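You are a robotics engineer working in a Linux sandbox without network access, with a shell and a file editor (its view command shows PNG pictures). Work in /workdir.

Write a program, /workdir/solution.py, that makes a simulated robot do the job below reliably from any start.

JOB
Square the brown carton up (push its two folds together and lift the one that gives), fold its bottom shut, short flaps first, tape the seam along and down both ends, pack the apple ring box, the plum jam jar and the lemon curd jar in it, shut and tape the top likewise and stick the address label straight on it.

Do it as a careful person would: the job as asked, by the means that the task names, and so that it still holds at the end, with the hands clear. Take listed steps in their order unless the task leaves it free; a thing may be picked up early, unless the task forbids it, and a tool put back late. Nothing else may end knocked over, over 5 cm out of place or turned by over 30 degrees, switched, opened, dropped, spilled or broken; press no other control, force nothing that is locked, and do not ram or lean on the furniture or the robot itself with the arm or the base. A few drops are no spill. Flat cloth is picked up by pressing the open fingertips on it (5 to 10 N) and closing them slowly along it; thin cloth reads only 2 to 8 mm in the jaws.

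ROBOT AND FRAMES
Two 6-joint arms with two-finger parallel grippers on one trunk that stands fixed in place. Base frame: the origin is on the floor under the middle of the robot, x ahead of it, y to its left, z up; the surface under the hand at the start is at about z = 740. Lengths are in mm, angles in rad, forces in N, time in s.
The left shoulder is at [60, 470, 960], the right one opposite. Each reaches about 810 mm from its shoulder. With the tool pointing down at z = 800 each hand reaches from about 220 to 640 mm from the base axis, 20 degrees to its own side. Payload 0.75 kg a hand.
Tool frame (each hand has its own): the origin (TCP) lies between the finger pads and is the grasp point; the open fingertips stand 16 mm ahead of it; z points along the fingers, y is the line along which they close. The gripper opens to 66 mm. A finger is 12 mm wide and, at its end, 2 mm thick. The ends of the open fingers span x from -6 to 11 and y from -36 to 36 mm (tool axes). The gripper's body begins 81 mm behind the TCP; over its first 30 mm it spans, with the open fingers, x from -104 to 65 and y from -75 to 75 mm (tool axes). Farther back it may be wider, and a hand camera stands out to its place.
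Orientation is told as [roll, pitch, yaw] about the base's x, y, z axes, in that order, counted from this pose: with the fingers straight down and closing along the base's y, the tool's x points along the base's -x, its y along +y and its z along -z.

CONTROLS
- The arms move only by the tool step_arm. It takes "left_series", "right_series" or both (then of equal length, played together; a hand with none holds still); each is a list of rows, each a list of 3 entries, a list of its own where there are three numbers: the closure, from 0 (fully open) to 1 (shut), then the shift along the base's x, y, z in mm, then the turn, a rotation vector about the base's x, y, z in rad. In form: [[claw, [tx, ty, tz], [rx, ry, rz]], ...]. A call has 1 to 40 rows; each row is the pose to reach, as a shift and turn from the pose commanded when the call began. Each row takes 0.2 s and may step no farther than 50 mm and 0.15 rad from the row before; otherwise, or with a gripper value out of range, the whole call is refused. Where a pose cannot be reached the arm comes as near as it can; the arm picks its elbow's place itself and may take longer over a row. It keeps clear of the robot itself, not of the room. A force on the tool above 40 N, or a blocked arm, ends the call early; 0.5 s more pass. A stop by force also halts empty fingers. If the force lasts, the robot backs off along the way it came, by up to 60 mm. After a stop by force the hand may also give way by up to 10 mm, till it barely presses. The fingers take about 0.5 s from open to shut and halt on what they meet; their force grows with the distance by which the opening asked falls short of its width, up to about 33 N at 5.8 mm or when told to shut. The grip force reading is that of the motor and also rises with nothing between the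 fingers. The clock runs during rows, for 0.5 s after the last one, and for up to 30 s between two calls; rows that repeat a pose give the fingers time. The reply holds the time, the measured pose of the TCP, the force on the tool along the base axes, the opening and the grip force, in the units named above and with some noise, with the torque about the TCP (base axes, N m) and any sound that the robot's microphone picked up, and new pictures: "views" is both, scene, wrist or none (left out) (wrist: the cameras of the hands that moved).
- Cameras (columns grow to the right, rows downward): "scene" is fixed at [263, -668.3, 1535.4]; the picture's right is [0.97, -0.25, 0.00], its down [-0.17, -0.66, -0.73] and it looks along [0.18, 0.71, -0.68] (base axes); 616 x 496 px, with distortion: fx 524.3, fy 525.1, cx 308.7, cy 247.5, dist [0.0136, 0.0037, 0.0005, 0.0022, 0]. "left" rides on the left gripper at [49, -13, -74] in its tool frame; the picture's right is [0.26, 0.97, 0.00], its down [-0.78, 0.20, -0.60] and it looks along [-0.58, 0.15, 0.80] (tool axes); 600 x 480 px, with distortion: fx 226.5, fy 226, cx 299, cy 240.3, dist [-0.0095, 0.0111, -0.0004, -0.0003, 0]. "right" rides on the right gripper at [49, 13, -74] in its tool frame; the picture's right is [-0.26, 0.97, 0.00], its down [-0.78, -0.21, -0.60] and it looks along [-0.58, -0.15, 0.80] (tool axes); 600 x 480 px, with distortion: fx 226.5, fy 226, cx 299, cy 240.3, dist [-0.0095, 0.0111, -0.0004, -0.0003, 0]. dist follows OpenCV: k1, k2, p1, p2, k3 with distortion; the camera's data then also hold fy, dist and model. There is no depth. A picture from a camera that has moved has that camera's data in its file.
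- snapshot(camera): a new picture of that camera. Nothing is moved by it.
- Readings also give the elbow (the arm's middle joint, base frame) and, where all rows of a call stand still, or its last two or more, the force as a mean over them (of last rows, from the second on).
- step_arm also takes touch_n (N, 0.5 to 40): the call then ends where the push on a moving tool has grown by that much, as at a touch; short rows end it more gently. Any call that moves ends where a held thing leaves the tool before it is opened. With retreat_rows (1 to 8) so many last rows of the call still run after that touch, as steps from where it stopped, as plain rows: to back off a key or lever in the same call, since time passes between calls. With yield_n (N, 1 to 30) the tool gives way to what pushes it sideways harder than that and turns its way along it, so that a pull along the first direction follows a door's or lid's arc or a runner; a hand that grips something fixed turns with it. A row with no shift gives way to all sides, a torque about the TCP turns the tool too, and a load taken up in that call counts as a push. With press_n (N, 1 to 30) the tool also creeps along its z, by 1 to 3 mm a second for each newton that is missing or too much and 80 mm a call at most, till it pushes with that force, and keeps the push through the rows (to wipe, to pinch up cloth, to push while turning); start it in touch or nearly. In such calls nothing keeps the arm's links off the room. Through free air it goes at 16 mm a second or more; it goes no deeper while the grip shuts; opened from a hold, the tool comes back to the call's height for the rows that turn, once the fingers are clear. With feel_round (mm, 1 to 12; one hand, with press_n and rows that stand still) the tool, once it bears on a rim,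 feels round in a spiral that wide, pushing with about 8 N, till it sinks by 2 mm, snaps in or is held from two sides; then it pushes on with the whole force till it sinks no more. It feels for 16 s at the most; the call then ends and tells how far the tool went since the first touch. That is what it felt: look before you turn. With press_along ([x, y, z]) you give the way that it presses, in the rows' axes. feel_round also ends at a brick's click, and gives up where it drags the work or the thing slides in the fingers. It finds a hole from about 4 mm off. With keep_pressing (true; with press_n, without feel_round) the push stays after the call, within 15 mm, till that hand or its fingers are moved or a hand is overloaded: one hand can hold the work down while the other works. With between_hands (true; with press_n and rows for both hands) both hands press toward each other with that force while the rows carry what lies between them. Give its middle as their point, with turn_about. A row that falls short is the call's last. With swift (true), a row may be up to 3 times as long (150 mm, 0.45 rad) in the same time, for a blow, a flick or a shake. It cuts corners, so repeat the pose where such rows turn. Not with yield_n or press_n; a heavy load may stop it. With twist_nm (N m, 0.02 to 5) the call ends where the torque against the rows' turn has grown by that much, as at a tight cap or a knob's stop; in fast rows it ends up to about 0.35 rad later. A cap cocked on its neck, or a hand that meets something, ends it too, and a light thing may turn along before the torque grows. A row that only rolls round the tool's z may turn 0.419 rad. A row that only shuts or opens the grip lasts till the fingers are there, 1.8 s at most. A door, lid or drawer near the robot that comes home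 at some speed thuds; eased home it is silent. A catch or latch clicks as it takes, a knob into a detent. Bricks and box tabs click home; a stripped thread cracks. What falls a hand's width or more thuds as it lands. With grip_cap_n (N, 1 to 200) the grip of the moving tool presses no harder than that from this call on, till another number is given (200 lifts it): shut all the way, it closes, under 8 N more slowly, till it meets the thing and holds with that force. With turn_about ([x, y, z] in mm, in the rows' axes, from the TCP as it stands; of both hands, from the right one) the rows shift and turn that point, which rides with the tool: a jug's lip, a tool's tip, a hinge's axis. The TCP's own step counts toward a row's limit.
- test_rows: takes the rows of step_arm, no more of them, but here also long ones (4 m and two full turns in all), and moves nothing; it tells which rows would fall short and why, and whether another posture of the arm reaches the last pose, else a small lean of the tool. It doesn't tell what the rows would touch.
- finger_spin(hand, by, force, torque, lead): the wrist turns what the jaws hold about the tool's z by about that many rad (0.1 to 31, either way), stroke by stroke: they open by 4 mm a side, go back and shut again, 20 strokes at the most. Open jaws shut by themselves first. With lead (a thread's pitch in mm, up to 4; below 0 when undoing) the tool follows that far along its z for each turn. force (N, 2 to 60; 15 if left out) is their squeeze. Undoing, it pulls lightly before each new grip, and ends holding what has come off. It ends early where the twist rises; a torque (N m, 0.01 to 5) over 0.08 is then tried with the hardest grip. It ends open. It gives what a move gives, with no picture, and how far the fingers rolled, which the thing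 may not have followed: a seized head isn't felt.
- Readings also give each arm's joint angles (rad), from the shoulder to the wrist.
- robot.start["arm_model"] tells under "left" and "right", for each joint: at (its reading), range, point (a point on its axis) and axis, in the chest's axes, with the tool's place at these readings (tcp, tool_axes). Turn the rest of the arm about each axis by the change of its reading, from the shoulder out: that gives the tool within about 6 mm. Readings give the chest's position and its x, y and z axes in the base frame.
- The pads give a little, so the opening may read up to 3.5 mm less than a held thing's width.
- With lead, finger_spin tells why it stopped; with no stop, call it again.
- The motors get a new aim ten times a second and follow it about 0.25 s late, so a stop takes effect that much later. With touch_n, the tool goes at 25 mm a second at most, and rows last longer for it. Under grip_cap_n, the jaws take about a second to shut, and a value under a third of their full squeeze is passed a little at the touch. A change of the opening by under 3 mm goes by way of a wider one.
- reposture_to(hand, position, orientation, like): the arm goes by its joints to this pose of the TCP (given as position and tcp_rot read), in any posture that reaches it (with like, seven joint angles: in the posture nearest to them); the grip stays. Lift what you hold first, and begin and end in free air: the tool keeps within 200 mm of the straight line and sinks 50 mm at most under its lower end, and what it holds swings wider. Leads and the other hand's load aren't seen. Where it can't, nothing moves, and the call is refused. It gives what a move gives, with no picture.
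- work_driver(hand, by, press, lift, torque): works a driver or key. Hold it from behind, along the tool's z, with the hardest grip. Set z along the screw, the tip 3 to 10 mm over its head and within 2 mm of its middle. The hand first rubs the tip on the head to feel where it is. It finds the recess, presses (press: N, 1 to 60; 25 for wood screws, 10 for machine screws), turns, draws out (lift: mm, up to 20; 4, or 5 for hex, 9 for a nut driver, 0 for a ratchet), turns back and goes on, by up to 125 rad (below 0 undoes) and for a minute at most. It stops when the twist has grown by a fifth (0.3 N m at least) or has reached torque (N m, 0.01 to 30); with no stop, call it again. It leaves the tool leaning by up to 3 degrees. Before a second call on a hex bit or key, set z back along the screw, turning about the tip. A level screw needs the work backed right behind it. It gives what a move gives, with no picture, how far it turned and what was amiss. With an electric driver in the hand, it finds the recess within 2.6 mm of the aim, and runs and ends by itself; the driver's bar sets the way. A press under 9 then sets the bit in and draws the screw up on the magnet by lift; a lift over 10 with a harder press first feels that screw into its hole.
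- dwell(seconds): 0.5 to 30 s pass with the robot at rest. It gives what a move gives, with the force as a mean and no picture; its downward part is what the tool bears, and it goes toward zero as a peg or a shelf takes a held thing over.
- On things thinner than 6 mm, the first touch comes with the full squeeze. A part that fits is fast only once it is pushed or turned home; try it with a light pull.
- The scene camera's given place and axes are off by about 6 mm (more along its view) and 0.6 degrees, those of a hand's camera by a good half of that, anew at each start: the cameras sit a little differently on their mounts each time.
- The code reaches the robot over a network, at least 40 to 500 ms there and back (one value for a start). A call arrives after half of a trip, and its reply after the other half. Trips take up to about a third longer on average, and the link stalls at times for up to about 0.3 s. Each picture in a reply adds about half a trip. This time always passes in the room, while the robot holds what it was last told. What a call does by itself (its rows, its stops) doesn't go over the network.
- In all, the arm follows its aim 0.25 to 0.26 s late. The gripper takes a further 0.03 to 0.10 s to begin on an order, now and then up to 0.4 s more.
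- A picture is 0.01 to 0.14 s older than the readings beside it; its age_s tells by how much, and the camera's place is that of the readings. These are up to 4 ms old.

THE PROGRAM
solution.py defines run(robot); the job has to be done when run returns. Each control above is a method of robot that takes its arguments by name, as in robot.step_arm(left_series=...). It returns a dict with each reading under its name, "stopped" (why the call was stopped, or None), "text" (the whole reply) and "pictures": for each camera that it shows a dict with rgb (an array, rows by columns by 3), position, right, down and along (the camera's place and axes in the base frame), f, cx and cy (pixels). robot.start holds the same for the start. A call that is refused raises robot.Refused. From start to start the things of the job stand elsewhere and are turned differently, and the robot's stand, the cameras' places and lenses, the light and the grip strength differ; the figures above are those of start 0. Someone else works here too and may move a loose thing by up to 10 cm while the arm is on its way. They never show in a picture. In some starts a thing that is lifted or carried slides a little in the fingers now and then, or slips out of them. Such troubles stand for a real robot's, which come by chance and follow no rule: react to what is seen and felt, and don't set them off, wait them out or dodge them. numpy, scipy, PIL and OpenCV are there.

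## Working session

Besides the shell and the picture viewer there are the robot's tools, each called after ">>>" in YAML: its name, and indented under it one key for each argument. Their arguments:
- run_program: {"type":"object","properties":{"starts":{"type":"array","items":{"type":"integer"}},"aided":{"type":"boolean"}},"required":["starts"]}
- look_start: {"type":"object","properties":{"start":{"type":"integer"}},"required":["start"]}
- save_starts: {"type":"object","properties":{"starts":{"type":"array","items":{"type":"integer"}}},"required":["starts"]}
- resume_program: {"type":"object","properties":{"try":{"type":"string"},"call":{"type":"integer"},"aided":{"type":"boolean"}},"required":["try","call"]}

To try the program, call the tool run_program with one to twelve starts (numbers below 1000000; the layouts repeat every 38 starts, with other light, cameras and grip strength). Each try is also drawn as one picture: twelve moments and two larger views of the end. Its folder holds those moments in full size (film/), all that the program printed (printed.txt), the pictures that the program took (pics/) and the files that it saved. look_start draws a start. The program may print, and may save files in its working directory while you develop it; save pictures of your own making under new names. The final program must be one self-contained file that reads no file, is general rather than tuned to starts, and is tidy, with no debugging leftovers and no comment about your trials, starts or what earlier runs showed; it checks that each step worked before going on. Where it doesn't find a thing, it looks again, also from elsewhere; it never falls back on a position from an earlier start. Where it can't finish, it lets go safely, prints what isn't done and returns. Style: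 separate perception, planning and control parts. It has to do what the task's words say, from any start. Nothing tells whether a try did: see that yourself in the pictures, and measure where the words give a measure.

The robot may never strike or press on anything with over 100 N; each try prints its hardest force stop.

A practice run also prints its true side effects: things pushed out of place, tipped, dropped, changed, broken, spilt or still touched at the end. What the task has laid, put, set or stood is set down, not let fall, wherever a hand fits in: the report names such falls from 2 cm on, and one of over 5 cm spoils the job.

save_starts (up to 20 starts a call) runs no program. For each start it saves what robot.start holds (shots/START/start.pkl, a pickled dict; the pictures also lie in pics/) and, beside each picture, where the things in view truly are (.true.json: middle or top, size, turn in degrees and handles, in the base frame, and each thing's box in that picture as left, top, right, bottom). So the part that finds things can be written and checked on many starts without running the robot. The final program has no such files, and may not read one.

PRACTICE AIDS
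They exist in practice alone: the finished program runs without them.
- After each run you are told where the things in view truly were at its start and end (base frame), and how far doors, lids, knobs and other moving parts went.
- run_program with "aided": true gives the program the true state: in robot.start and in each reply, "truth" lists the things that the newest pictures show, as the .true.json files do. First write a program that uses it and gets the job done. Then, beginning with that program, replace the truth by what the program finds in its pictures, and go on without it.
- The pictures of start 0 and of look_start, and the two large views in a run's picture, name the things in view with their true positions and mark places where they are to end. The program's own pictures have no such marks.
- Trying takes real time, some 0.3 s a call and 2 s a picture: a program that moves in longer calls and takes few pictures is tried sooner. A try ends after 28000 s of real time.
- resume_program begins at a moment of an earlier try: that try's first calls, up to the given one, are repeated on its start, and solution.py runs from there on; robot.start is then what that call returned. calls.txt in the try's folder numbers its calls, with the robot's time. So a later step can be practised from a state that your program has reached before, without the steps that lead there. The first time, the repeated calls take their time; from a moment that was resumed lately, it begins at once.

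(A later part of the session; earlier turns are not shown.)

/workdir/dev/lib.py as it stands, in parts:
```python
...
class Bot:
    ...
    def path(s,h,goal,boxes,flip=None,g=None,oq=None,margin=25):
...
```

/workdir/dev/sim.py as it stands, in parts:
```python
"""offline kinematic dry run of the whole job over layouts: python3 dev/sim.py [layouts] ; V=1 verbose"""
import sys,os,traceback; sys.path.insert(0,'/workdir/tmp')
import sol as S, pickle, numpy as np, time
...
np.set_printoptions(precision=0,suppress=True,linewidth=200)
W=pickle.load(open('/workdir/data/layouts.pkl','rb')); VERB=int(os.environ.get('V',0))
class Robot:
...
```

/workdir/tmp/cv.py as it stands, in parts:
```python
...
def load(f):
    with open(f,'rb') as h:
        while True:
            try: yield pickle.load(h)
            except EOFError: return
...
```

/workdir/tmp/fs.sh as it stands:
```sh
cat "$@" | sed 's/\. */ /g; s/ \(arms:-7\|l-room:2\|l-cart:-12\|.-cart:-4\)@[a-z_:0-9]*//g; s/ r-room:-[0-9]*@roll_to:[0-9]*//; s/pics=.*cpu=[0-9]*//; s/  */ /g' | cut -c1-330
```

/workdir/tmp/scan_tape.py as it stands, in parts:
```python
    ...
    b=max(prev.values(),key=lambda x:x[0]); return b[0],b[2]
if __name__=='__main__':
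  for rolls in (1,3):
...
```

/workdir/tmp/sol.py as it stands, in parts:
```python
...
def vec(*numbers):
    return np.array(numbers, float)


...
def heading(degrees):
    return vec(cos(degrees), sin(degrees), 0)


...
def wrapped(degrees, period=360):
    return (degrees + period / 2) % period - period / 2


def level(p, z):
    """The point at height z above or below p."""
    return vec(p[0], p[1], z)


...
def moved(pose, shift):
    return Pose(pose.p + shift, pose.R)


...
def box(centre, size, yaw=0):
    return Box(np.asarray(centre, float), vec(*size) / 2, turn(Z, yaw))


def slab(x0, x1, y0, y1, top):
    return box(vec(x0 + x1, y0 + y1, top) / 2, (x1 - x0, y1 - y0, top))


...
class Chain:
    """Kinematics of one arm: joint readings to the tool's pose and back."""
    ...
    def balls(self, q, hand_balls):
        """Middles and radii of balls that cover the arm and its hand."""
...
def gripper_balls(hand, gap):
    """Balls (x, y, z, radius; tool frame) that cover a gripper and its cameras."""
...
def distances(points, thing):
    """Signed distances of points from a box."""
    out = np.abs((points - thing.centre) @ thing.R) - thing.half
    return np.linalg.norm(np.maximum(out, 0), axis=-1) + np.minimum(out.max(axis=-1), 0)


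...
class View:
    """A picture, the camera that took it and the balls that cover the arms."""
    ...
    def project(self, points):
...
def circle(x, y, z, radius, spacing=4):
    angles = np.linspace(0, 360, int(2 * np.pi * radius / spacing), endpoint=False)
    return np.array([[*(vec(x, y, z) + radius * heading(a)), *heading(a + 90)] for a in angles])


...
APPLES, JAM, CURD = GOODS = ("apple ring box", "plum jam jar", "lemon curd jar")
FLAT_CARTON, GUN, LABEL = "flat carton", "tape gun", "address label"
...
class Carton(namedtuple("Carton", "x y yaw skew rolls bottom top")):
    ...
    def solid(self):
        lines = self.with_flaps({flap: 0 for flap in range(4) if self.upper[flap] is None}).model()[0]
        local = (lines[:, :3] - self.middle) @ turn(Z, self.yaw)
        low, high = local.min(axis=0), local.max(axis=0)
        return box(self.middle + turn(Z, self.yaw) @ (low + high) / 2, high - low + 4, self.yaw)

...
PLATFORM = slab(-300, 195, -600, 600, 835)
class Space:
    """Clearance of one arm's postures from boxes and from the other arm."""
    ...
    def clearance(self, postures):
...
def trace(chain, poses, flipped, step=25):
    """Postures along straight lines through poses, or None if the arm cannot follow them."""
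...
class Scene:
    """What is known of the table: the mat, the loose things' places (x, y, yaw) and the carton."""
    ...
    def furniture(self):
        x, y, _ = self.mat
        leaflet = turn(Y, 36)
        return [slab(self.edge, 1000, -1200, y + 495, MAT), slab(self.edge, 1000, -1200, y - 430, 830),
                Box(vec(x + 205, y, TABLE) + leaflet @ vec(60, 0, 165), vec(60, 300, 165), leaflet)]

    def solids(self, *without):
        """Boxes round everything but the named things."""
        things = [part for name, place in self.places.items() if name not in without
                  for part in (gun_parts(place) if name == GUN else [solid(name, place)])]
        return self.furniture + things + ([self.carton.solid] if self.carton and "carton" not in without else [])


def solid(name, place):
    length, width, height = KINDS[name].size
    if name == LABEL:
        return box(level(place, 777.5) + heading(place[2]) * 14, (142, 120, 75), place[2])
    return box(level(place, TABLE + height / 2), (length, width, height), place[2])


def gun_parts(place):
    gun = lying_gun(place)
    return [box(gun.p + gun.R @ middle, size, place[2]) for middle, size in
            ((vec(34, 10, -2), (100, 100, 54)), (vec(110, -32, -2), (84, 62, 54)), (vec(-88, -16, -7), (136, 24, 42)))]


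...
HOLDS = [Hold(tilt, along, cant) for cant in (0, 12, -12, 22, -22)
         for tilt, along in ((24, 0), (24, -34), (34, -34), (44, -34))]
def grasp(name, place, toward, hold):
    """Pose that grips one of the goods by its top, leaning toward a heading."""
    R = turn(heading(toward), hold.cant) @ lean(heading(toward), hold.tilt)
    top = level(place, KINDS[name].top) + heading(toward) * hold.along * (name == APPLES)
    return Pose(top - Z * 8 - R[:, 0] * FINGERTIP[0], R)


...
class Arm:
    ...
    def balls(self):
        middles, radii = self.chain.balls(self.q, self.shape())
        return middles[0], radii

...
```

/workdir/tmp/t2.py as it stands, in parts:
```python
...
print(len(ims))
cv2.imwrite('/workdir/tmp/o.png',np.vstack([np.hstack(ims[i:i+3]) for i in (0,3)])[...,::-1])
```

```bash
cd /workdir && cat tmp/s1.txt tmp/s2.txt | sed 's/\. */ /g; s/pics=.*cpu=[0-9]*//; s/ [a-z]-[a-z]*:-\?[0-9]*@[a-z_:0-9]*//g; s/ arms:[-0-9]*@[a-z_:0-9]*//; s/  */ /g' | cut -c1-220; cat dev/build.sh; python3 - <<'E'
import pickle,numpy as np
W=pickle.load(open('data/layouts.pkl','rb'))
import sys; sys.path.insert(0,'tmp'); from sol import *
for n in range(38):
    T,m=W[n]; c=T.get('brown carton'); mat=T.get('mat',m)
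    f=None if c is None else np.r_[(vec(*c['centre'])+heading(c['yaw'])*80)[:2],c['yaw']].round()
    l=T[LABEL]
    print(n,np.round(mat[:2]),f, 'lab',np.round(l['centre'][:2]),round(l['yaw']+90), 'gun', np.round(T['blue tape gun']['centre'][:2]) if 'blue tape gun' in T else None, round(T['blue tape gun']['yaw']) if 'blue tape gun' in T else '')
E
```

```text
0 ok t=1103 l-plum :2@clamp:1871 flat[466 -94 -89 ]>[ 380 -190 -89 ] lemo[309 197 20 ]>[311 65 0 ]l0 appl[408 199 -69 ]>[311 65 -90 ]l0
2 FAIL make room for the carton: there is no room to square the carton @make_room:1766 t=11 
4 ok t=1080 l-plum :0@clamp:1871 appl[427 75 -90 ]>[315 65 -90 ]l0 lemo[345 197 -24 ]>[315 65 0 ]l0
6 ok t=1205 appl[543 11 -41 ]>[630 155 -60 ]l0 plum[342 42 -21 ]>[530 35 0 ]l0 flat[ 367 -255 -73 ]>[ 400 -190 -73 ] lemo[334 175 -3 ]>[310 65 0 ]l0 plum[530 35 0 ]>[310 65 0 ]l0 appl[630 155 -60 ]>[310 65 -90 ]l0
8 FAIL make room for the carton: there is no room to square the carton @make_room:1766 t=11 
10 ok t=1100 plum[333 234 -9 ]>[303 65 0 ]l0 lemo[422 258 -57 ]>[303 65 0 ]l0 appl[358 375 -63 ]>[303 65 -90 ]l0
12 FAIL make room for the carton: the plum jam jar cannot be moved out of the way @make_room:1772 t=12 
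14 FAIL stick the label on: the label is out of reach @stick_label:2228 t=1079 plum[385 110 40 ]>[590 215 0 ]l0 flat[ 316 -179 -86 ]>[ 360 -100 -86 ] lemo[293 236 -9 ]>[310 65 0 ]l0 appl[557 119 -4 ]>[310 65 -90 ]l0 plum
16 ok t=1168 l-plum :-1@clamp:1871 appl[552 19 3 ]>[471 155 -60 ]l1 plum[407 46 -83 ]>[331 50 0 ]l0 flat[ 474 -252 -85 ]>[ 460 -205 -85 ] lemo[384 128 80 ]>[331 65 0 ]l0 appl[471 155 -60 ]>[331 65 -90 ]l0
18 ok t=1138 l-plum :-10@leave_walls:1928 plum[439 55 -76 ]>[423 95 0 ]l0 flat[ 457 -223 -84 ]>[ 400 -205 -84 ] lemo[442 186 65 ]>[343 65 0 ]l0 appl[597 48 -21 ]>[343 65 -90 ]l1
20 FAIL make room for the carton: there is no room to square the carton @make_room:1766 t=11 
22 FAIL tape the bottom: the right hand cannot get to [ 462 -476 813 ] @tape:2078/take_gun:2098 t=286 plum[360 126 -72 ]>[319 185 0 ]l0 flat[ 469 -128 -80 ]>[460 -70 -80 ]
24 FAIL make room for the carton: there is no room to square the carton @make_room:1766 t=11 
26 ok t=1214 appl[374 108 80 ]>[290 155 -30 ]l0 lemo[284 69 68 ]>[430 215 0 ]l0 flat[ 337 -234 -102 ]>[ 380 -145 -102 ] appl[290 155 -30 ]>[310 65 -90 ]l0 plum[338 232 -30 ]>[310 65 0 ]l0 lemo[430 215 0 ]>[310 65 0 ]l0
28 FAIL make room for the carton: there is no room to square the carton @make_room:1766 t=11 
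30 ok t=1131 l-plum :-1@clamp:1871 appl[494 55 11 ]>[503 140 -90 ]l1 flat[ 416 -257 -100 ]>[ 400 -190 -100 ] lemo[418 152 -73 ]>[303 65 0 ]l0 appl[503 140 -90 ]>[303 65 -90 ]l0
32 ok t=1132 l-plum :0@clamp:1871 plum[444 78 -3 ]>[307 95 0 ]l0 flat[ 440 -233 -100 ]>[ 420 -175 -100 ] lemo[356 179 40 ]>[307 65 0 ]l0 appl[581 86 -5 ]>[307 65 -90 ]l5
34 ok t=1127 flat[ 446 -151 -76 ]>[440 -85 -76 ] lemo[324 212 -67 ]>[347 65 0 ]l0 plum[429 223 39 ]>[347 65 0 ]l0 appl[631 118 -1 ]>[347 65 -90 ]l15
36 ok t=1137 flat[ 415 -165 -82 ]>[ 400 -100 -82 ] plum[371 259 -71 ]>[335 65 0 ]l0 appl[491 197 -78 ]>[335 65 -90 ]l0 lemo[632 130 72 ]>[335 65 0 ]l0
1 ok t=1135 flat[ 380 -179 -94 ]>[ 400 -130 -94 ] lemo[355 160 -49 ]>[310 65 0 ]l0 plum[293 258 -62 ]>[310 65 0 ]l0 appl[561 125 14 ]>[310 65 -90 ]l0
3 ok t=1202 appl[453 57 2 ]>[323 230 0 ]l0 plum[325 125 28 ]>[543 80 0 ]l0 flat[ 428 -223 -77 ]>[ 400 -145 -77 ] lemo[421 177 35 ]>[303 65 0 ]l0 appl[323 230 0 ]>[303 65 -90 ]l0 plum[543 80 0 ]>[303 65 0 ]l0
5 ok t=1113 lemo[416 266 -53 ]>[315 65 0 ]l0 appl[516 167 -13 ]>[315 65 -90 ]l0 plum[309 331 65 ]>[315 65 0 ]l0
7 FAIL make room for the carton: the apple ring box cannot be moved out of the way @make_room:1772 t=11 
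9 ok t=1102 lemo[307 194 69 ]>[311 65 0 ]l0 plum[413 193 11 ]>[311 65 0 ]l0 appl[557 87 -64 ]>[311 65 -90 ]l0
11 FAIL stick the label on: the label is out of reach @stick_label:2228 t=1071 appl[394 123 89 ]>[395 200 -90 ]l1 flat[ 421 -210 -78 ]>[ 420 -130 -78 ] lemo[324 212 2 ]>[315 65 0 ]l0 appl[395 200 -90 ]>[315 65 -90 ]l0 pl
13 FAIL make room for the carton: there is no room to square the carton @make_room:1766 t=11 
15 ok t=1176 plum[418 60 17 ]>[619 200 0 ]l0 lemo[329 23 -33 ]>[319 95 0 ]l0 flat[ 452 -257 -100 ]>[ 400 -190 -100 ] appl[410 172 -7 ]>[319 65 -90 ]l0 plum[619 200 0 ]>[319 65 0 ]l0
17 ok t=1209 appl[443 53 8 ]>[315 170 60 ]l0 plum[303 -45 -4 ]>[415 230 0 ]l0 flat[ 498 -248 -79 ]>[ 400 -145 -79 ] appl[315 170 60 ]>[315 65 -90 ]l0 lemo[423 138 17 ]>[315 65 0 ]l0 plum[415 230 0 ]>[315 65 0 ]l0
19 FAIL stick the label on: the label is out of reach @stick_label:2228 t=1010 flat[ 421 -239 -95 ]>[ 400 -220 -95 ] lemo[432 147 -69 ]>[303 65 0 ]l0 plum[307 254 14 ]>[303 65 0 ]l0
21 FAIL stick the label on: the label is out of reach @stick_label:2228 t=1043 flat[ 416 -150 -91 ]>[ 360 -175 -91 ] plum[339 157 -22 ]>[315 65 0 ]l0 lemo[360 254 26 ]>[315 65 0 ]l0 appl[512 133 -2 ]>[315 65 -90 ]l4
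23 FAIL make room for the carton: the apple ring box cannot be moved out of the way @make_room:1772 t=11 
25 FAIL tape the bottom: the right hand cannot get to [ 471 -474 814 ] @tape:2078/take_gun:2098 t=292 lemo[447 130 87 ]>[343 275 0 ]l0 flat[ 482 -183 -76 ]>[ 400 -100 -76 ]
27 ok t=1160 appl[394 198 -36 ]>[447 230 -30 ]l0 flat[ 376 -112 -92 ]>[380 -40 -92 ] appl[447 230 -30 ]>[307 65 -90 ]l0 lemo[309 315 37 ]>[307 65 0 ]l0 plum[451 325 -58 ]>[307 65 0 ]l0
29 ok t=1165 plum[492 54 -28 ]>[411 215 0 ]l0 flat[ 422 -197 -90 ]>[ 420 -145 -90 ] appl[322 160 -19 ]>[311 65 -90 ]l0 plum[411 215 0 ]>[311 65 0 ]l0 lemo[596 71 -59 ]>[311 65 0 ]l0
31 FAIL pack the goods: the apple ring box is out of reach @pack_goods:1732 t=632 l-plum :0@clamp:1871 flat[ 465 -228 -83 ]>[ 420 -205 -83 ] lemo[358 167 -46 ]>[335 65 0 ]l0
33 ok t=1207 appl[453 34 0 ]>[307 155 60 ]l0 plum[327 36 -89 ]>[407 215 0 ]l0 flat[ 441 -228 -76 ]>[ 400 -175 -76 ] appl[307 155 60 ]>[307 65 -90 ]l0 lemo[422 126 -45 ]>[307 65 0 ]l0 plum[407 215 0 ]>[307 65 0 ]l0
35 ok t=1160 lemo[453 112 10 ]>[327 155 0 ]l0 flat[ 482 -177 -83 ]>[460 -85 -83 ] lemo[327 155 0 ]>[327 65 0 ]l0 plum[412 213 -84 ]>[327 65 0 ]l0 appl[656 109 -88 ]>[327 65 -90 ]l13
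37 ok t=1150 flat[ 406 -229 -84 ]>[ 380 -220 -84 ] plum[430 141 87 ]>[307 65 0 ]l0 appl[385 250 77 ]>[307 65 -90 ]l0 lemo[616 58 -39 ]>[307 65 0 ]l2
#!/bin/bash
# build.sh            -> final solution.py
# build.sh dev [exp]  -> with harness (and an experiment that overrides run)
cd /workdir; cat src/[0-9]*.py > tmp/sol.py
if [ "$1" = dev ]; then cat tmp/sol.py dev/hook.py ${2:+dev/$2.py} > solution.py; cat tmp/sol.py dev/hook.py > tmp/sold.py; else cp tmp/sol.py solution.py; fi
python3 -m py_compile solution.py
0 [ 448. -136.] [466. -94. -89.] lab [569. 248.] -34 gun [ 487. -477.] 19
1 [ 384. -180.] [ 380. -179.  -94.] lab [497. 257.] 1 gun [ 459. -487.] -1
2 [ 432. -200.] [ 445. -230. -106.] lab [511. 201.] -4 gun None 
3 [ 440. -224.] [ 428. -223.  -77.] lab [546. 197.] -6 gun None 
4 [ 432. -200.] [ 369. -238.  -92.] lab [587. 181.] -23 gun None 
5 [ 432. -100.] None lab [591. 298.] -6 gun None 
6 [ 396. -252.] [ 367. -255.  -73.] lab [472. 146.] -2 gun [ 487. -579.] 1
7 [ 452. -296.] [ 422. -314.  -76.] lab [554. 100.] 3 gun [ 539. -616.] 5
8 [ 440. -200.] [ 484. -203. -107.] lab [559. 118.] 8 gun [ 453. -519.] 17
9 [ 428. -152.] [ 403. -163. -101.] lab [536. 234.] -6 gun None 
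10 [440. -92.] [ 365. -114. -100.] lab [595. 229.] -13 gun None 
11 [ 432. -200.] [ 421. -210.  -78.] lab [632. 125.] 33 gun None 
12 [ 484. -256.] [ 404. -244.  -90.] lab [615. 121.] 2 gun None 
13 [ 436. -192.] [ 424. -212. -119.] lab [523. 194.] -2 gun None 
14 [ 380. -144.] [ 316. -179.  -86.] lab [431. 233.] 16 gun None 
15 [ 476. -248.] None lab [556.  98.] -6 gun None 
16 [ 488. -248.] [ 474. -252.  -85.] lab [603. 137.] -10 gun None 
17 [ 452. -200.] [ 498. -248.  -79.] lab [603. 173.] 27 gun None 
18 [ 500. -188.] [ 457. -223.  -84.] lab [567. 184.] 6 gun None 
19 [ 440. -204.] [ 421. -239.  -95.] lab [583. 158.] 37 gun None 
20 [ 384. -208.] [ 430. -202. -107.] lab [556. 169.] 7 gun [ 416. -528.] 23
21 [ 452. -156.] [ 416. -150.  -91.] lab [473. 246.] 7 gun [ 454. -507.] -1
22 [ 476. -148.] [ 469. -128.  -80.] lab [618. 238.] -8 gun None 
23 [ 544. -284.] [ 522. -297.  -90.] lab [632.  88.] 0 gun [ 551. -608.] 10
24 [380. -80.] [ 365. -130.  -89.] lab [513. 293.] 7 gun None 
25 [ 500. -152.] [ 482. -183.  -76.] lab [567. 232.] 4 gun None 
26 [ 400. -192.] [ 337. -234. -102.] lab [536. 131.] -30 gun None 
27 [444. -84.] [ 376. -112.  -92.] lab [604. 286.] 4 gun None 
28 [ 428. -192.] [ 486. -259.  -66.] lab [481. 143.] 25 gun None 
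29 [ 428. -208.] [ 422. -197.  -90.] lab [532. 188.] 0 gun None 
30 [ 440. -248.] None lab [607.  61.] -14 gun None 
31 [ 492. -200.] [ 465. -228.  -83.] lab [577. 180.] 0 gun None 
32 [ 464. -224.] None lab [524. 207.] -7 gun None 
33 [ 444. -232.] [ 441. -228.  -76.] lab [586. 140.] 12 gun None 
34 [ 504. -152.] [ 446. -151.  -76.] lab [564. 233.] -4 gun [ 496. -482.] 15
35 [ 484. -152.] [ 482. -177.  -83.] lab [531. 257.] -2 gun None 
36 [ 492. -148.] [ 415. -165.  -82.] lab [625. 253.] -2 gun None 
37 [ 444. -212.] [ 406. -229.  -84.] lab [564. 189.] -3 gun None 
```

```bash
cd /workdir && grep -n "KINDS" -A14 src/2_things.py | sed -n 1,40p; grep -n "^def \|^class " src/2_things.py src/1_view.py; sed -n '/^class Carton/,/^def /p' src/2_things.py
```

```text
52:KINDS = {    # patches: colour, weight, middle and size on the thing's top
53-    JAM: jar("purple"),
54-    CURD: jar("yellow"),
55-    APPLES: Kind((115, 50, 62), 802, range(-90, 90, 6),
56-                 [("pale", 0.5, 0, 0, 98, 26), ("green", -0.3, 0, 0, 98, 26),
57-                  ("green", 0.3, 0, 21, 112, 7), ("green", 0.3, 0, -21, 112, 7)],
58-                 np.vstack([rectangle(-57, 57, -24.5, 24.5, 802), rectangle(-52, 52, -15.5, 15.5, 802)])),
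59-    LABEL: Kind((114, 76, 75), 815, range(-66, 67, 6),
60-                [("pale", 0.5, 0, 0, 110, 72), ("dark", 0.2, 70, 0, 18, 100),
61-                 ("dark", 0.15, 26, 49, 100, 14), ("dark", 0.15, 26, -49, 100, 14)],
62-                rectangle(-57, 57, -38, 38, 815, 4)),
63-    GUN: Kind((307, 125, 58), 792, range(-180, 180, 6),
64-              [("blue", 0.5, 34, 10, 50, 50), ("blue", 0.5, -90, -16, 116, 16)],
65-              np.vstack([circle(34, 10, 793.7, 53.6), circle(34, 10, 793.7, 36.2), circle(139, -50.5, 794.8, 12),
66-                         rectangle(-154.4, -26, -26.4, -5.6, 783.1, 4)])),
--
182:    kind = KINDS[name]
183-    layers, seen, points = from_above(views, kind.top, middle, half + max(kind.size) / 2, 3 + half // 150)
184-    patches = kind.patches
185-    if name == FLAT_CARTON:
186-        on_mat = (np.abs(points - mat)[..., :2] < MAT_HALF - 8).all(axis=2)
187-        layers["cover"] = seen * (on_mat * (1 - layers["green"]) - layers["green"])
188-        patches = [("cover", 1, 0, 0, 370, 254)]
189-    x, score = best_match(layers, patches, kind.yaws, points)
190-    if score < 0.45:
191-        return None
192-    x = slide(views, *model(x), x, 12, 5 * (len(kind.yaws) > 1))
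193-    found = fit(views, model, x, vec(10, 10, 5))
194-    return found.x if found.share > 0.4 and found.count > 20 else None
195-
196-
src/2_things.py:11:def outline(*corners, spacing=6):
src/2_things.py:15:def rectangle(x0, x1, y0, y1, z, spacing=6):
src/2_things.py:19:def circle(x, y, z, radius, spacing=4):
src/2_things.py:24:def tints(view):
src/2_things.py:43:def jar(colour):
src/2_things.py:77:def from_above(views, z, middle, half, grain):
src/2_things.py:92:def best_match(layers, patches, yaws, points):
src/2_things.py:111:def shades(rgb):
src/2_things.py:118:def slide(views, lines, panels, x, span, yaw_span):
src/2_things.py:148:def edge_marks(view, lines, panels, reach):
src/2_things.py:160:def fit(views, model, start, doubt, reaches=(4, 2.5, 1.5)):
src/2_things.py:177:def find(views, name, middle, half, mat=None):
src/2_things.py:201:class Carton(namedtuple("Carton", "x y yaw skew rolls bottom top")):
src/2_things.py:280:def find_carton(views, carton, span):
src/2_things.py:297:def flap_evidence(views, carton, which, angles):
src/2_things.py:309:def seam_is_taped(views, carton):
src/2_things.py:326:def gun_outline(eye):
src/2_things.py:341:def find_gun_in_hand(view, expected):
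src/1_view.py:7:def sample(image, uv):
src/1_view.py:11:class View:
src/1_view.py:95:def dotted(a, b, spacing=8):
src/1_view.py:103:def placed(lines, p, R):
src/1_view.py:107:def peaks(scores, offsets):
src/1_view.py:128:def green_outline(view):
src/1_view.py:148:def rough_mat(views):
src/1_view.py:169:def mat_marks(view, middle, reach):
src/1_view.py:185:def finger_marks(view):
src/1_view.py:199:def softened(miss):
src/1_view.py:204:def calibrate(views, middle):
class Carton(namedtuple("Carton", "x y yaw skew rolls bottom top")):
    """The opened carton after some quarter rolls: 0 lying, 1 bottom up, 2 lying, 3 upright.

    For each end it holds the angles by which the four flaps are folded in (None: not known).
    """

    LONG, SHORT, FLAP = 107.0, 81.5, 80.0    # from the middle to the walls; a flap's length

    @property
    def e(self):
        return heading(self.yaw)

    @property
    def n(self):
        return heading(self.yaw + 90)

    @property
    def middle(self):
        return vec(self.x, self.y, (850, 870.5, 850, 792)[self.rolls])

    @property
    def rim(self):
        """The middle between the creases of the upper long flaps."""
        return self.middle + Z * 48

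    @property
    def upper(self):
        return self.bottom if self.rolls == 1 else self.top

    def with_flaps(self, angles):
        """The carton with some of its upper flaps at other angles."""
        upper = tuple(angles.get(flap, angle) for flap, angle in enumerate(self.upper))
        return self._replace(**{"bottom" if self.rolls == 1 else "top": upper})

    @property
    def solid(self):
        lines = self.with_flaps({flap: 0 for flap in range(4) if self.upper[flap] is None}).model()[0]
        local = (lines[:, :3] - self.middle) @ turn(Z, self.yaw)
        low, high = local.min(axis=0), local.max(axis=0)
        return box(self.middle + turn(Z, self.yaw) @ (low + high) / 2, high - low + 4, self.yaw)

    def sides(self):
        """For each wall: the ways along it and outward, its half length, its distance, its creases' height."""
        R = turn(Z, self.yaw) @ turn(Y, 90 * (self.rolls - 1))
        long, short = (X, heading(90 + self.skew)) if self.rolls % 2 else (heading(self.skew), Y)
        long, short = R @ long * (-1 if self.rolls == 3 else 1), R @ short
        return ([(short, long * side, self.SHORT, self.LONG, R[:, 2] * 44) for side in (-1, 1)]
                + [(long, short * side, self.LONG, self.SHORT, R[:, 2] * 48) for side in (1, -1)])

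    def flap(self, which, end, angle):
        """Free edges and panel of a flap at the bottom (1) or top (-1) end."""
        along, out, half, away, crease = self.sides()[which]
        up, edge = unit(crease) * end, along * (half - 4.3)
        hinge = self.middle + out * away + crease * end
        way, face = up * cos(angle) - out * sin(angle), out * cos(angle) + up * sin(angle)
        lines = [dotted(*(hinge + face * 1.5 + edge * k + way * reach for reach in (3, self.FLAP))) for k in (1, -1)]
        lines.append(dotted(*(hinge + face * 0.5 + edge * k + way * self.FLAP for k in (1, -1))))
        return np.vstack(lines), [hinge - edge, edge * 2, way * self.FLAP]

    def model(self):
        """Edges, and panels that hide edges."""
        lines, panels, sides = [], [], self.sides()
        for which, (along, out, half, away, crease) in enumerate(sides):
            up, face = unit(crease), self.middle + out * away
            corner = face + out * 1.5 + along * (half + 1) * np.sign(np.cross(along, out) @ up)
            lines.append(dotted(corner - up * 44, corner + up * 44))
            panels.append([face - along * half - crease, along * half * 2, crease * 2])
            for end, flaps in (1, self.bottom), (-1, self.top):
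                if flaps == SHUT:
                    lines.append(dotted(*(face + out * 0.8 + along * (half - 4.3) * k + (crease + up * 2.3) * end
                                          for k in (1, -1))))
                    panels.append([face + crease * end - along * half, along * half * 2, -out * away])
                elif flaps[which] is not None:
                    edges, panel = self.flap(which, end, flaps[which])
                    lines.append(edges)
                    panels.append(panel)
        return np.vstack(lines), np.array(panels)


def find_carton(views, carton, span):
```

```bash
cd /workdir && cat > tmp/top.py <<'E'
import sys,pickle; sys.path.insert(0,'/workdir/tmp')
from sol import *
W=pickle.load(open('/workdir/data/layouts.pkl','rb'))
def scene_of(n,gun=None):
    T,m=W[n]; R_=np.random.default_rng(n); sc=Scene(level(T.get('mat',m),0))
    for nm in GOODS+(LABEL,): sc.places[nm]=vec(*T[nm]['centre'][:2],wrapped(T[nm]['yaw']+90*(nm==LABEL),180))
    g=T.get('blue tape gun',dict(centre=[m[0]+R_.uniform(0,75),m[1]-R_.uniform(305,350)],yaw=R_.uniform(-5,23))); sc.places[GUN]=vec(*g['centre'][:2],g['yaw'])
    if gun is not None: sc.places[GUN]=vec(m[0]+gun[0],m[1]+gun[1],gun[2])
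    c=T.get('brown carton',dict(centre=[m[0]-10,m[1]+70,0],yaw=-100)); sc.places[FLAT_CARTON]=vec(*(vec(*c['centre'])+heading(c['yaw'])*80)[:2],c['yaw'])
    return sc
def spaces_of(sc,cl=0): return {h:Space(Chain(h),gripper_balls(h,66*(1-cl)),sc.solids()) for h in HANDS}
def draw(sc,txt='',pts=(),k=.36):
    im=np.full((int(620*k),int(1150*k),3),255,np.uint8); P=lambda p:(int((450-p[1])*k),int((760-p[0])*k))
    def B(b,c):
        q=[b.centre+b.R@(b.half*vec(i,j,0)) for i,j in((1,1),(1,-1),(-1,-1),(-1,1))]; cv2.polylines(im,[np.array([P(x) for x in q])],True,c,1)
    B(sc.furniture[0],(0,0,0)); B(box(sc.mat,(340,420,1)),(0,160,0)); B(PLATFORM,(90,90,90)); B(slab(sc.mat[0]+205,900,sc.mat[1]-300,sc.mat[1]+300,1),(150,150,150))
    for nm,p in sc.places.items():
        for b in gun_parts(p) if nm==GUN else [solid(nm,p)]: B(b,{GUN:(255,0,0),LABEL:(200,0,200),FLAT_CARTON:(0,100,200)}.get(nm,(0,0,255)))
    for p in pts: cv2.circle(im,P(p),1,(0,0,0),-1)
    cv2.putText(im,txt,(4,14),0,.5,(0,0,0)); return im
if __name__=='__main__':
    I=[draw(scene_of(int(n)),n) for n in sys.argv[1:]]
    while len(I)%3: I.append(I[0]*0)
    cv2.imwrite('/workdir/tmp/o.png',np.vstack([np.hstack(I[i:i+3]) for i in range(0,len(I),3)]))
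E
python3 tmp/top.py 2 8 13 20 24 28 7 23 12 31 14 11
```

```text
(no output)
```

View /workdir/tmp/o.png

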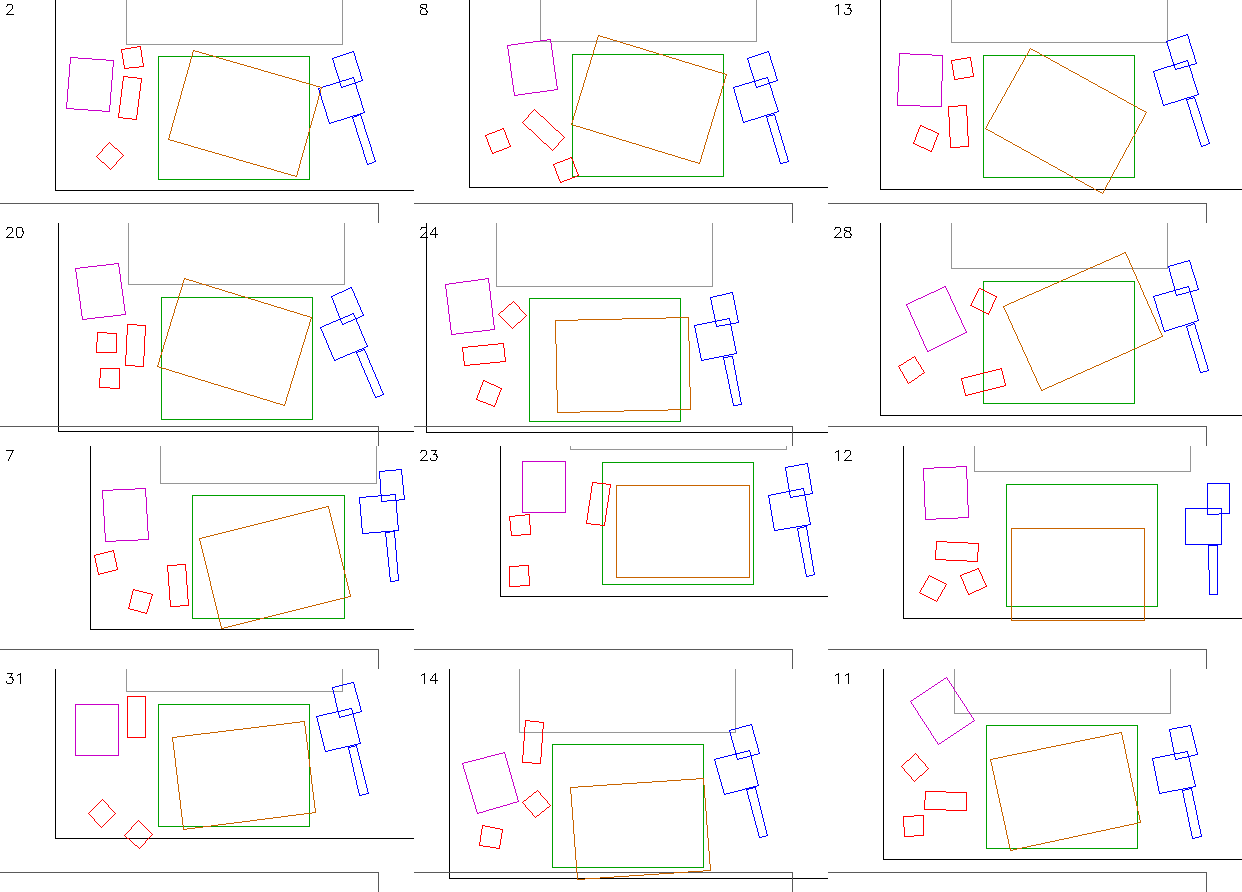

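```bash
cd /workdir && python3 - <<'E'
import sys,pickle,json,glob; sys.path.insert(0,'tmp')
from top import *
I=[]
for n in 8,31,14,7:
    s=pickle.load(open(f'shots/{n}/start.pkl','rb')); v=View('scene',s['pictures']['scene'],np.zeros((0,4)),None) 
    im=s['pictures']['scene']['rgb'][...,::-1].copy(); sc=scene_of(n); b=sc.furniture[2]
    for sy in(-1,1):
        pts=np.array([b.centre+b.R@(b.half*vec(-1,sy,k)) for k in np.linspace(-1,1,30)]+[b.centre+b.R@(b.half*vec(-1,k,sy)) for k in np.linspace(-1,1,30)]+[vec(sc.edge,k,740) for k in np.linspace(-600,sc.mat[1]+495,40)])
        uv=v.project(pts); uv=uv[0] if isinstance(uv,tuple) else uv
        for u in uv: cv2.circle(im,(int(u[0]),int(u[1])),1,(0,0,255),-1)
    I.append(im)
    T=W[n][0]; print(n,{k:(np.round(T[k]['centre']),T[k].get('size')) for k in T if 'lea' in k or 'ins' in k}, list(T))
cv2.imwrite('tmp/o.png',np.vstack([np.hstack(I[:2]),np.hstack(I[2:])]))
E
```

```text
Traceback (most recent call last):
  File "<stdin>", line 12, in <module>
KeyError: 'centre'
```

View /workdir/tmp/o.png

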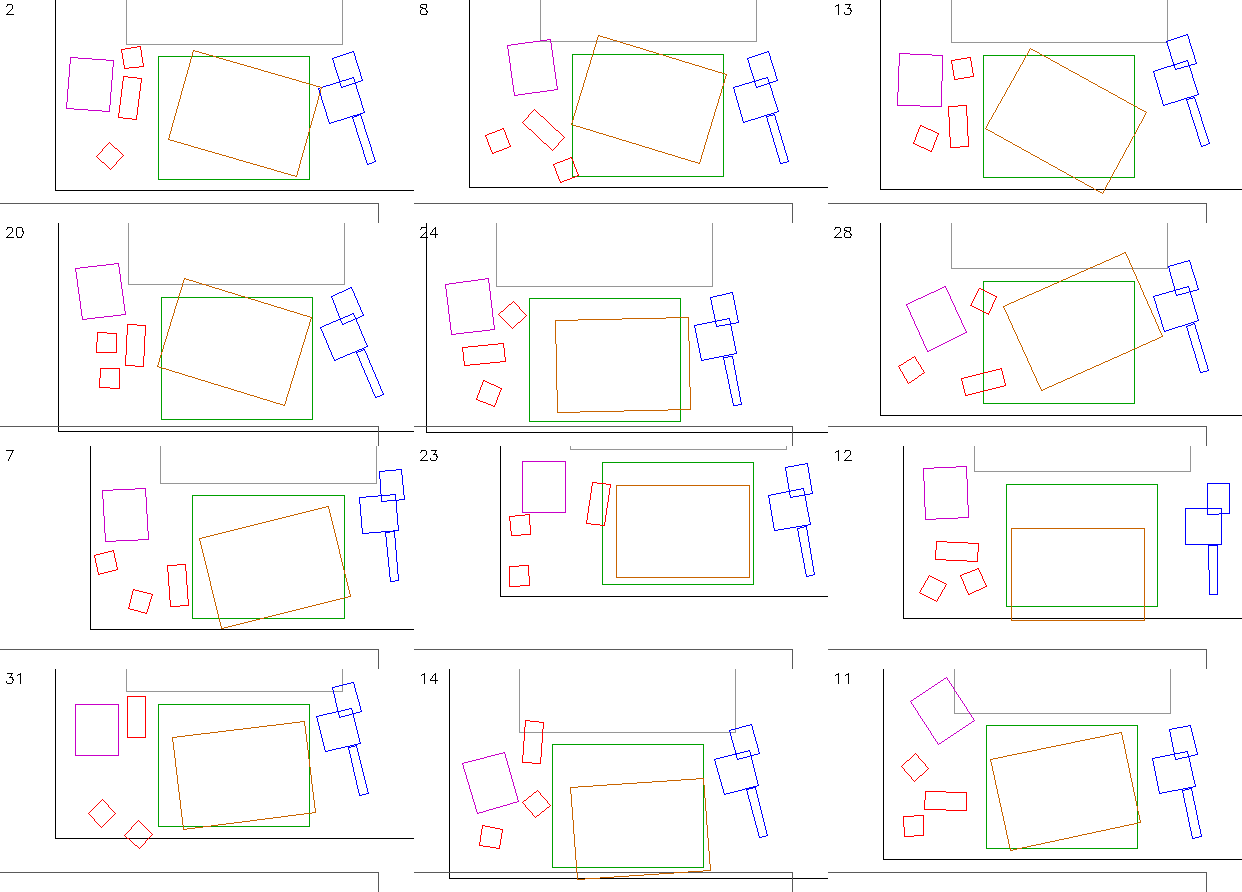

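```bash
cd /workdir && python3 - <<'E'
import sys,pickle,json,glob; sys.path.insert(0,'tmp')
from top import *
I=[]
for n in 8,31,14,7:
    s=pickle.load(open(f'shots/{n}/start.pkl','rb')); v=View('scene',s['pictures']['scene'],np.zeros((0,4)),None) 
    im=s['pictures']['scene']['rgb'][...,::-1].copy(); sc=scene_of(n); b=sc.furniture[2]
    for sy in(-1,1):
        pts=np.array([b.centre+b.R@(b.half*vec(-1,sy,k)) for k in np.linspace(-1,1,30)]+[b.centre+b.R@(b.half*vec(-1,k,sy)) for k in np.linspace(-1,1,30)]+[vec(sc.edge,k,740) for k in np.linspace(-600,sc.mat[1]+495,40)])
        uv=v.project(pts); uv=uv[0] if isinstance(uv,tuple) else uv
        for u in uv: cv2.circle(im,(int(u[0]),int(u[1])),1,(0,0,255),-1)
    I.append(im)
cv2.imwrite('tmp/o.png',np.vstack([np.hstack(I[:2]),np.hstack(I[2:])]))
for n in range(38):
    T,m=W[n]
    for k in T:
        if ('lea' in k or 'ins' in k) and n%3==0: print(n,k,{a:(np.round(np.array(b)-np.r_[m[:2],0]) if a in('top','centre') else b) for a,b in T[k].items() if a in('top','centre','size','yaw')})
E
```

```text
0 brown carton inside {'top': array([-26., 121., 825.]), 'size': [198.0, 148.0], 'yaw': -89.0}
0 inside {'top': array([-26., 121., 825.]), 'size': [198.0, 148.0], 'yaw': -89.0}
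0 leaflet {'centre': array([349., -27., 873.]), 'size': [420.0, 193.0, 265.0], 'yaw': -91.0}
3 brown carton inside {'top': array([-71.,  70., 825.]), 'size': [198.0, 148.0], 'yaw': -77.0}
6 brown carton inside {'top': array([-93.,  62., 825.]), 'size': [198.0, 148.0], 'yaw': -73.0}
6 inside {'top': array([-93.,  62., 825.]), 'size': [198.0, 148.0], 'yaw': -73.0}
9 brown carton inside {'top': array([-52.,  76., 825.]), 'size': [198.0, 148.0], 'yaw': -101.0}
12 brown carton inside {'top': array([-122.,   92.,  825.]), 'size': [198.0, 148.0], 'yaw': -90.0}
15 brown carton inside {'top': array([-20.,  81., 825.]), 'size': [198.0, 148.0], 'yaw': -104.0}
18 brown carton inside {'top': array([-93.,  40., 825.]), 'size': [198.0, 148.0], 'yaw': -84.0}
21 brown carton inside {'top': array([-77.,  87., 825.]), 'size': [198.0, 148.0], 'yaw': -91.0}
21 inside {'top': array([-77.,  87., 825.]), 'size': [198.0, 148.0], 'yaw': -91.0}
21 leaflet {'centre': array([326.,  64., 873.]), 'size': [420.0, 193.0, 265.0], 'yaw': -84.0}
24 brown carton inside {'top': array([-59.,  29., 825.]), 'size': [198.0, 148.0], 'yaw': -89.0}
27 brown carton inside {'top': array([-107.,   53.,  825.]), 'size': [198.0, 148.0], 'yaw': -92.0}
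30 brown carton inside {'top': array([-107.,   54.,  825.]), 'size': [198.0, 148.0], 'yaw': -72.0}
33 brown carton inside {'top': array([-63.,  72., 825.]), 'size': [198.0, 148.0], 'yaw': -76.0}
36 brown carton inside {'top': array([-129.,   56.,  825.]), 'size': [198.0, 148.0], 'yaw': -82.0}
```

View /workdir/tmp/o.png

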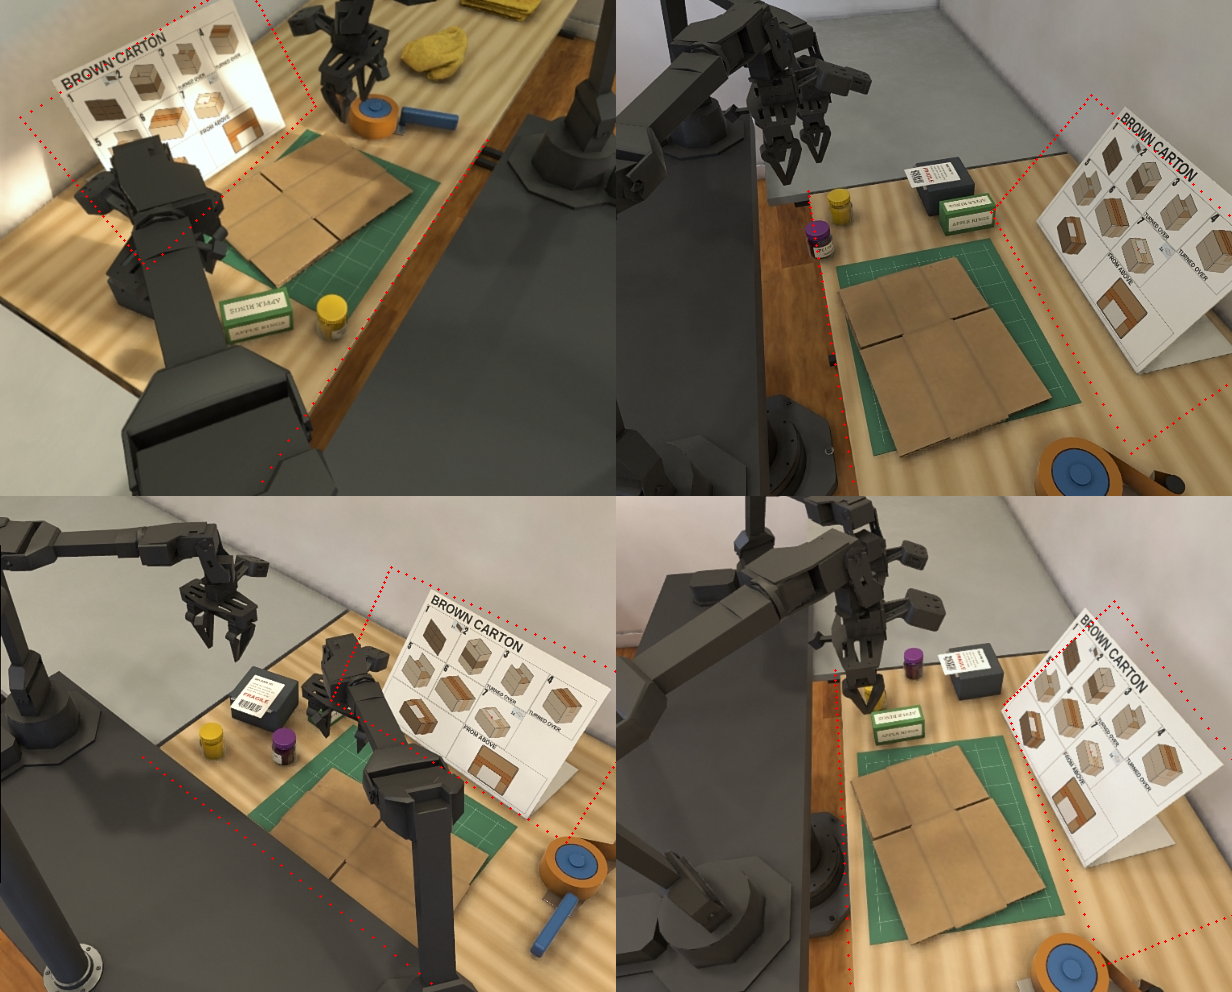

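```bash
cd /workdir && python3 - <<'E'
import sys; sys.path.insert(0,'tmp')
from top import *
np.set_printoptions(precision=0,suppress=True,linewidth=200)
sc=scene_of(31); sp=spaces_of(sc); print(sc.places)
names=['table','right','leaf']+[k for k in sc.places if k!=APPLES for _ in range(3 if k==GUN else 1)]
for hand in HANDS:
  for hold in HOLDS:
    s=sp[hand]; P=sc.places[APPLES]
    for toward in P[2]+vec(0,180):
        ps=trace(s.chain,[moved(grasp(APPLES,P,toward,hold),Z*z) for z in(0,70)],False)
        if ps is None: continue
        M,r=s.chain.balls(ps,s.hand_balls); d=[(distances(M,b)-r).min() for b in sc.solids(APPLES)]
        print(hand,hold,toward,{n[:5]:round(x) for n,x in zip(names,d) if x<5},round(Space(s.chain,s.hand_balls,[]).clearance(ps).min()))
E
```

```text
{'apple ring box': array([627.,  71.,   0.]), 'plum jam jar': array([300.,  65.,  47.]), 'lemon curd jar': array([358., 167., -46.]), 'address label': array([577., 180.,   0.]), 'tape gun': array([ 560., -508.,   14.]), 'flat carton': array([ 465., -228.,  -83.])}
left Hold(tilt=34, along=-34, cant=0) 0.0 {'addre': -9} 130
left Hold(tilt=44, along=-34, cant=0) 0.0 {'addre': -9} 138
left Hold(tilt=44, along=-34, cant=12) 0.0 {'addre': -2} 121
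left Hold(tilt=24, along=-34, cant=-12) 0.0 {'addre': -13} 134
left Hold(tilt=34, along=-34, cant=-12) 0.0 {'addre': -13} 145
left Hold(tilt=44, along=-34, cant=-12) 0.0 {'addre': -15} 149
left Hold(tilt=24, along=0, cant=-22) 0.0 {'addre': -16} 123
left Hold(tilt=24, along=-34, cant=-22) 0.0 {'addre': -16} 145
left Hold(tilt=34, along=-34, cant=-22) 0.0 {'addre': -19} 153
left Hold(tilt=44, along=-34, cant=-22) 0.0 {'addre': -25} 154
```

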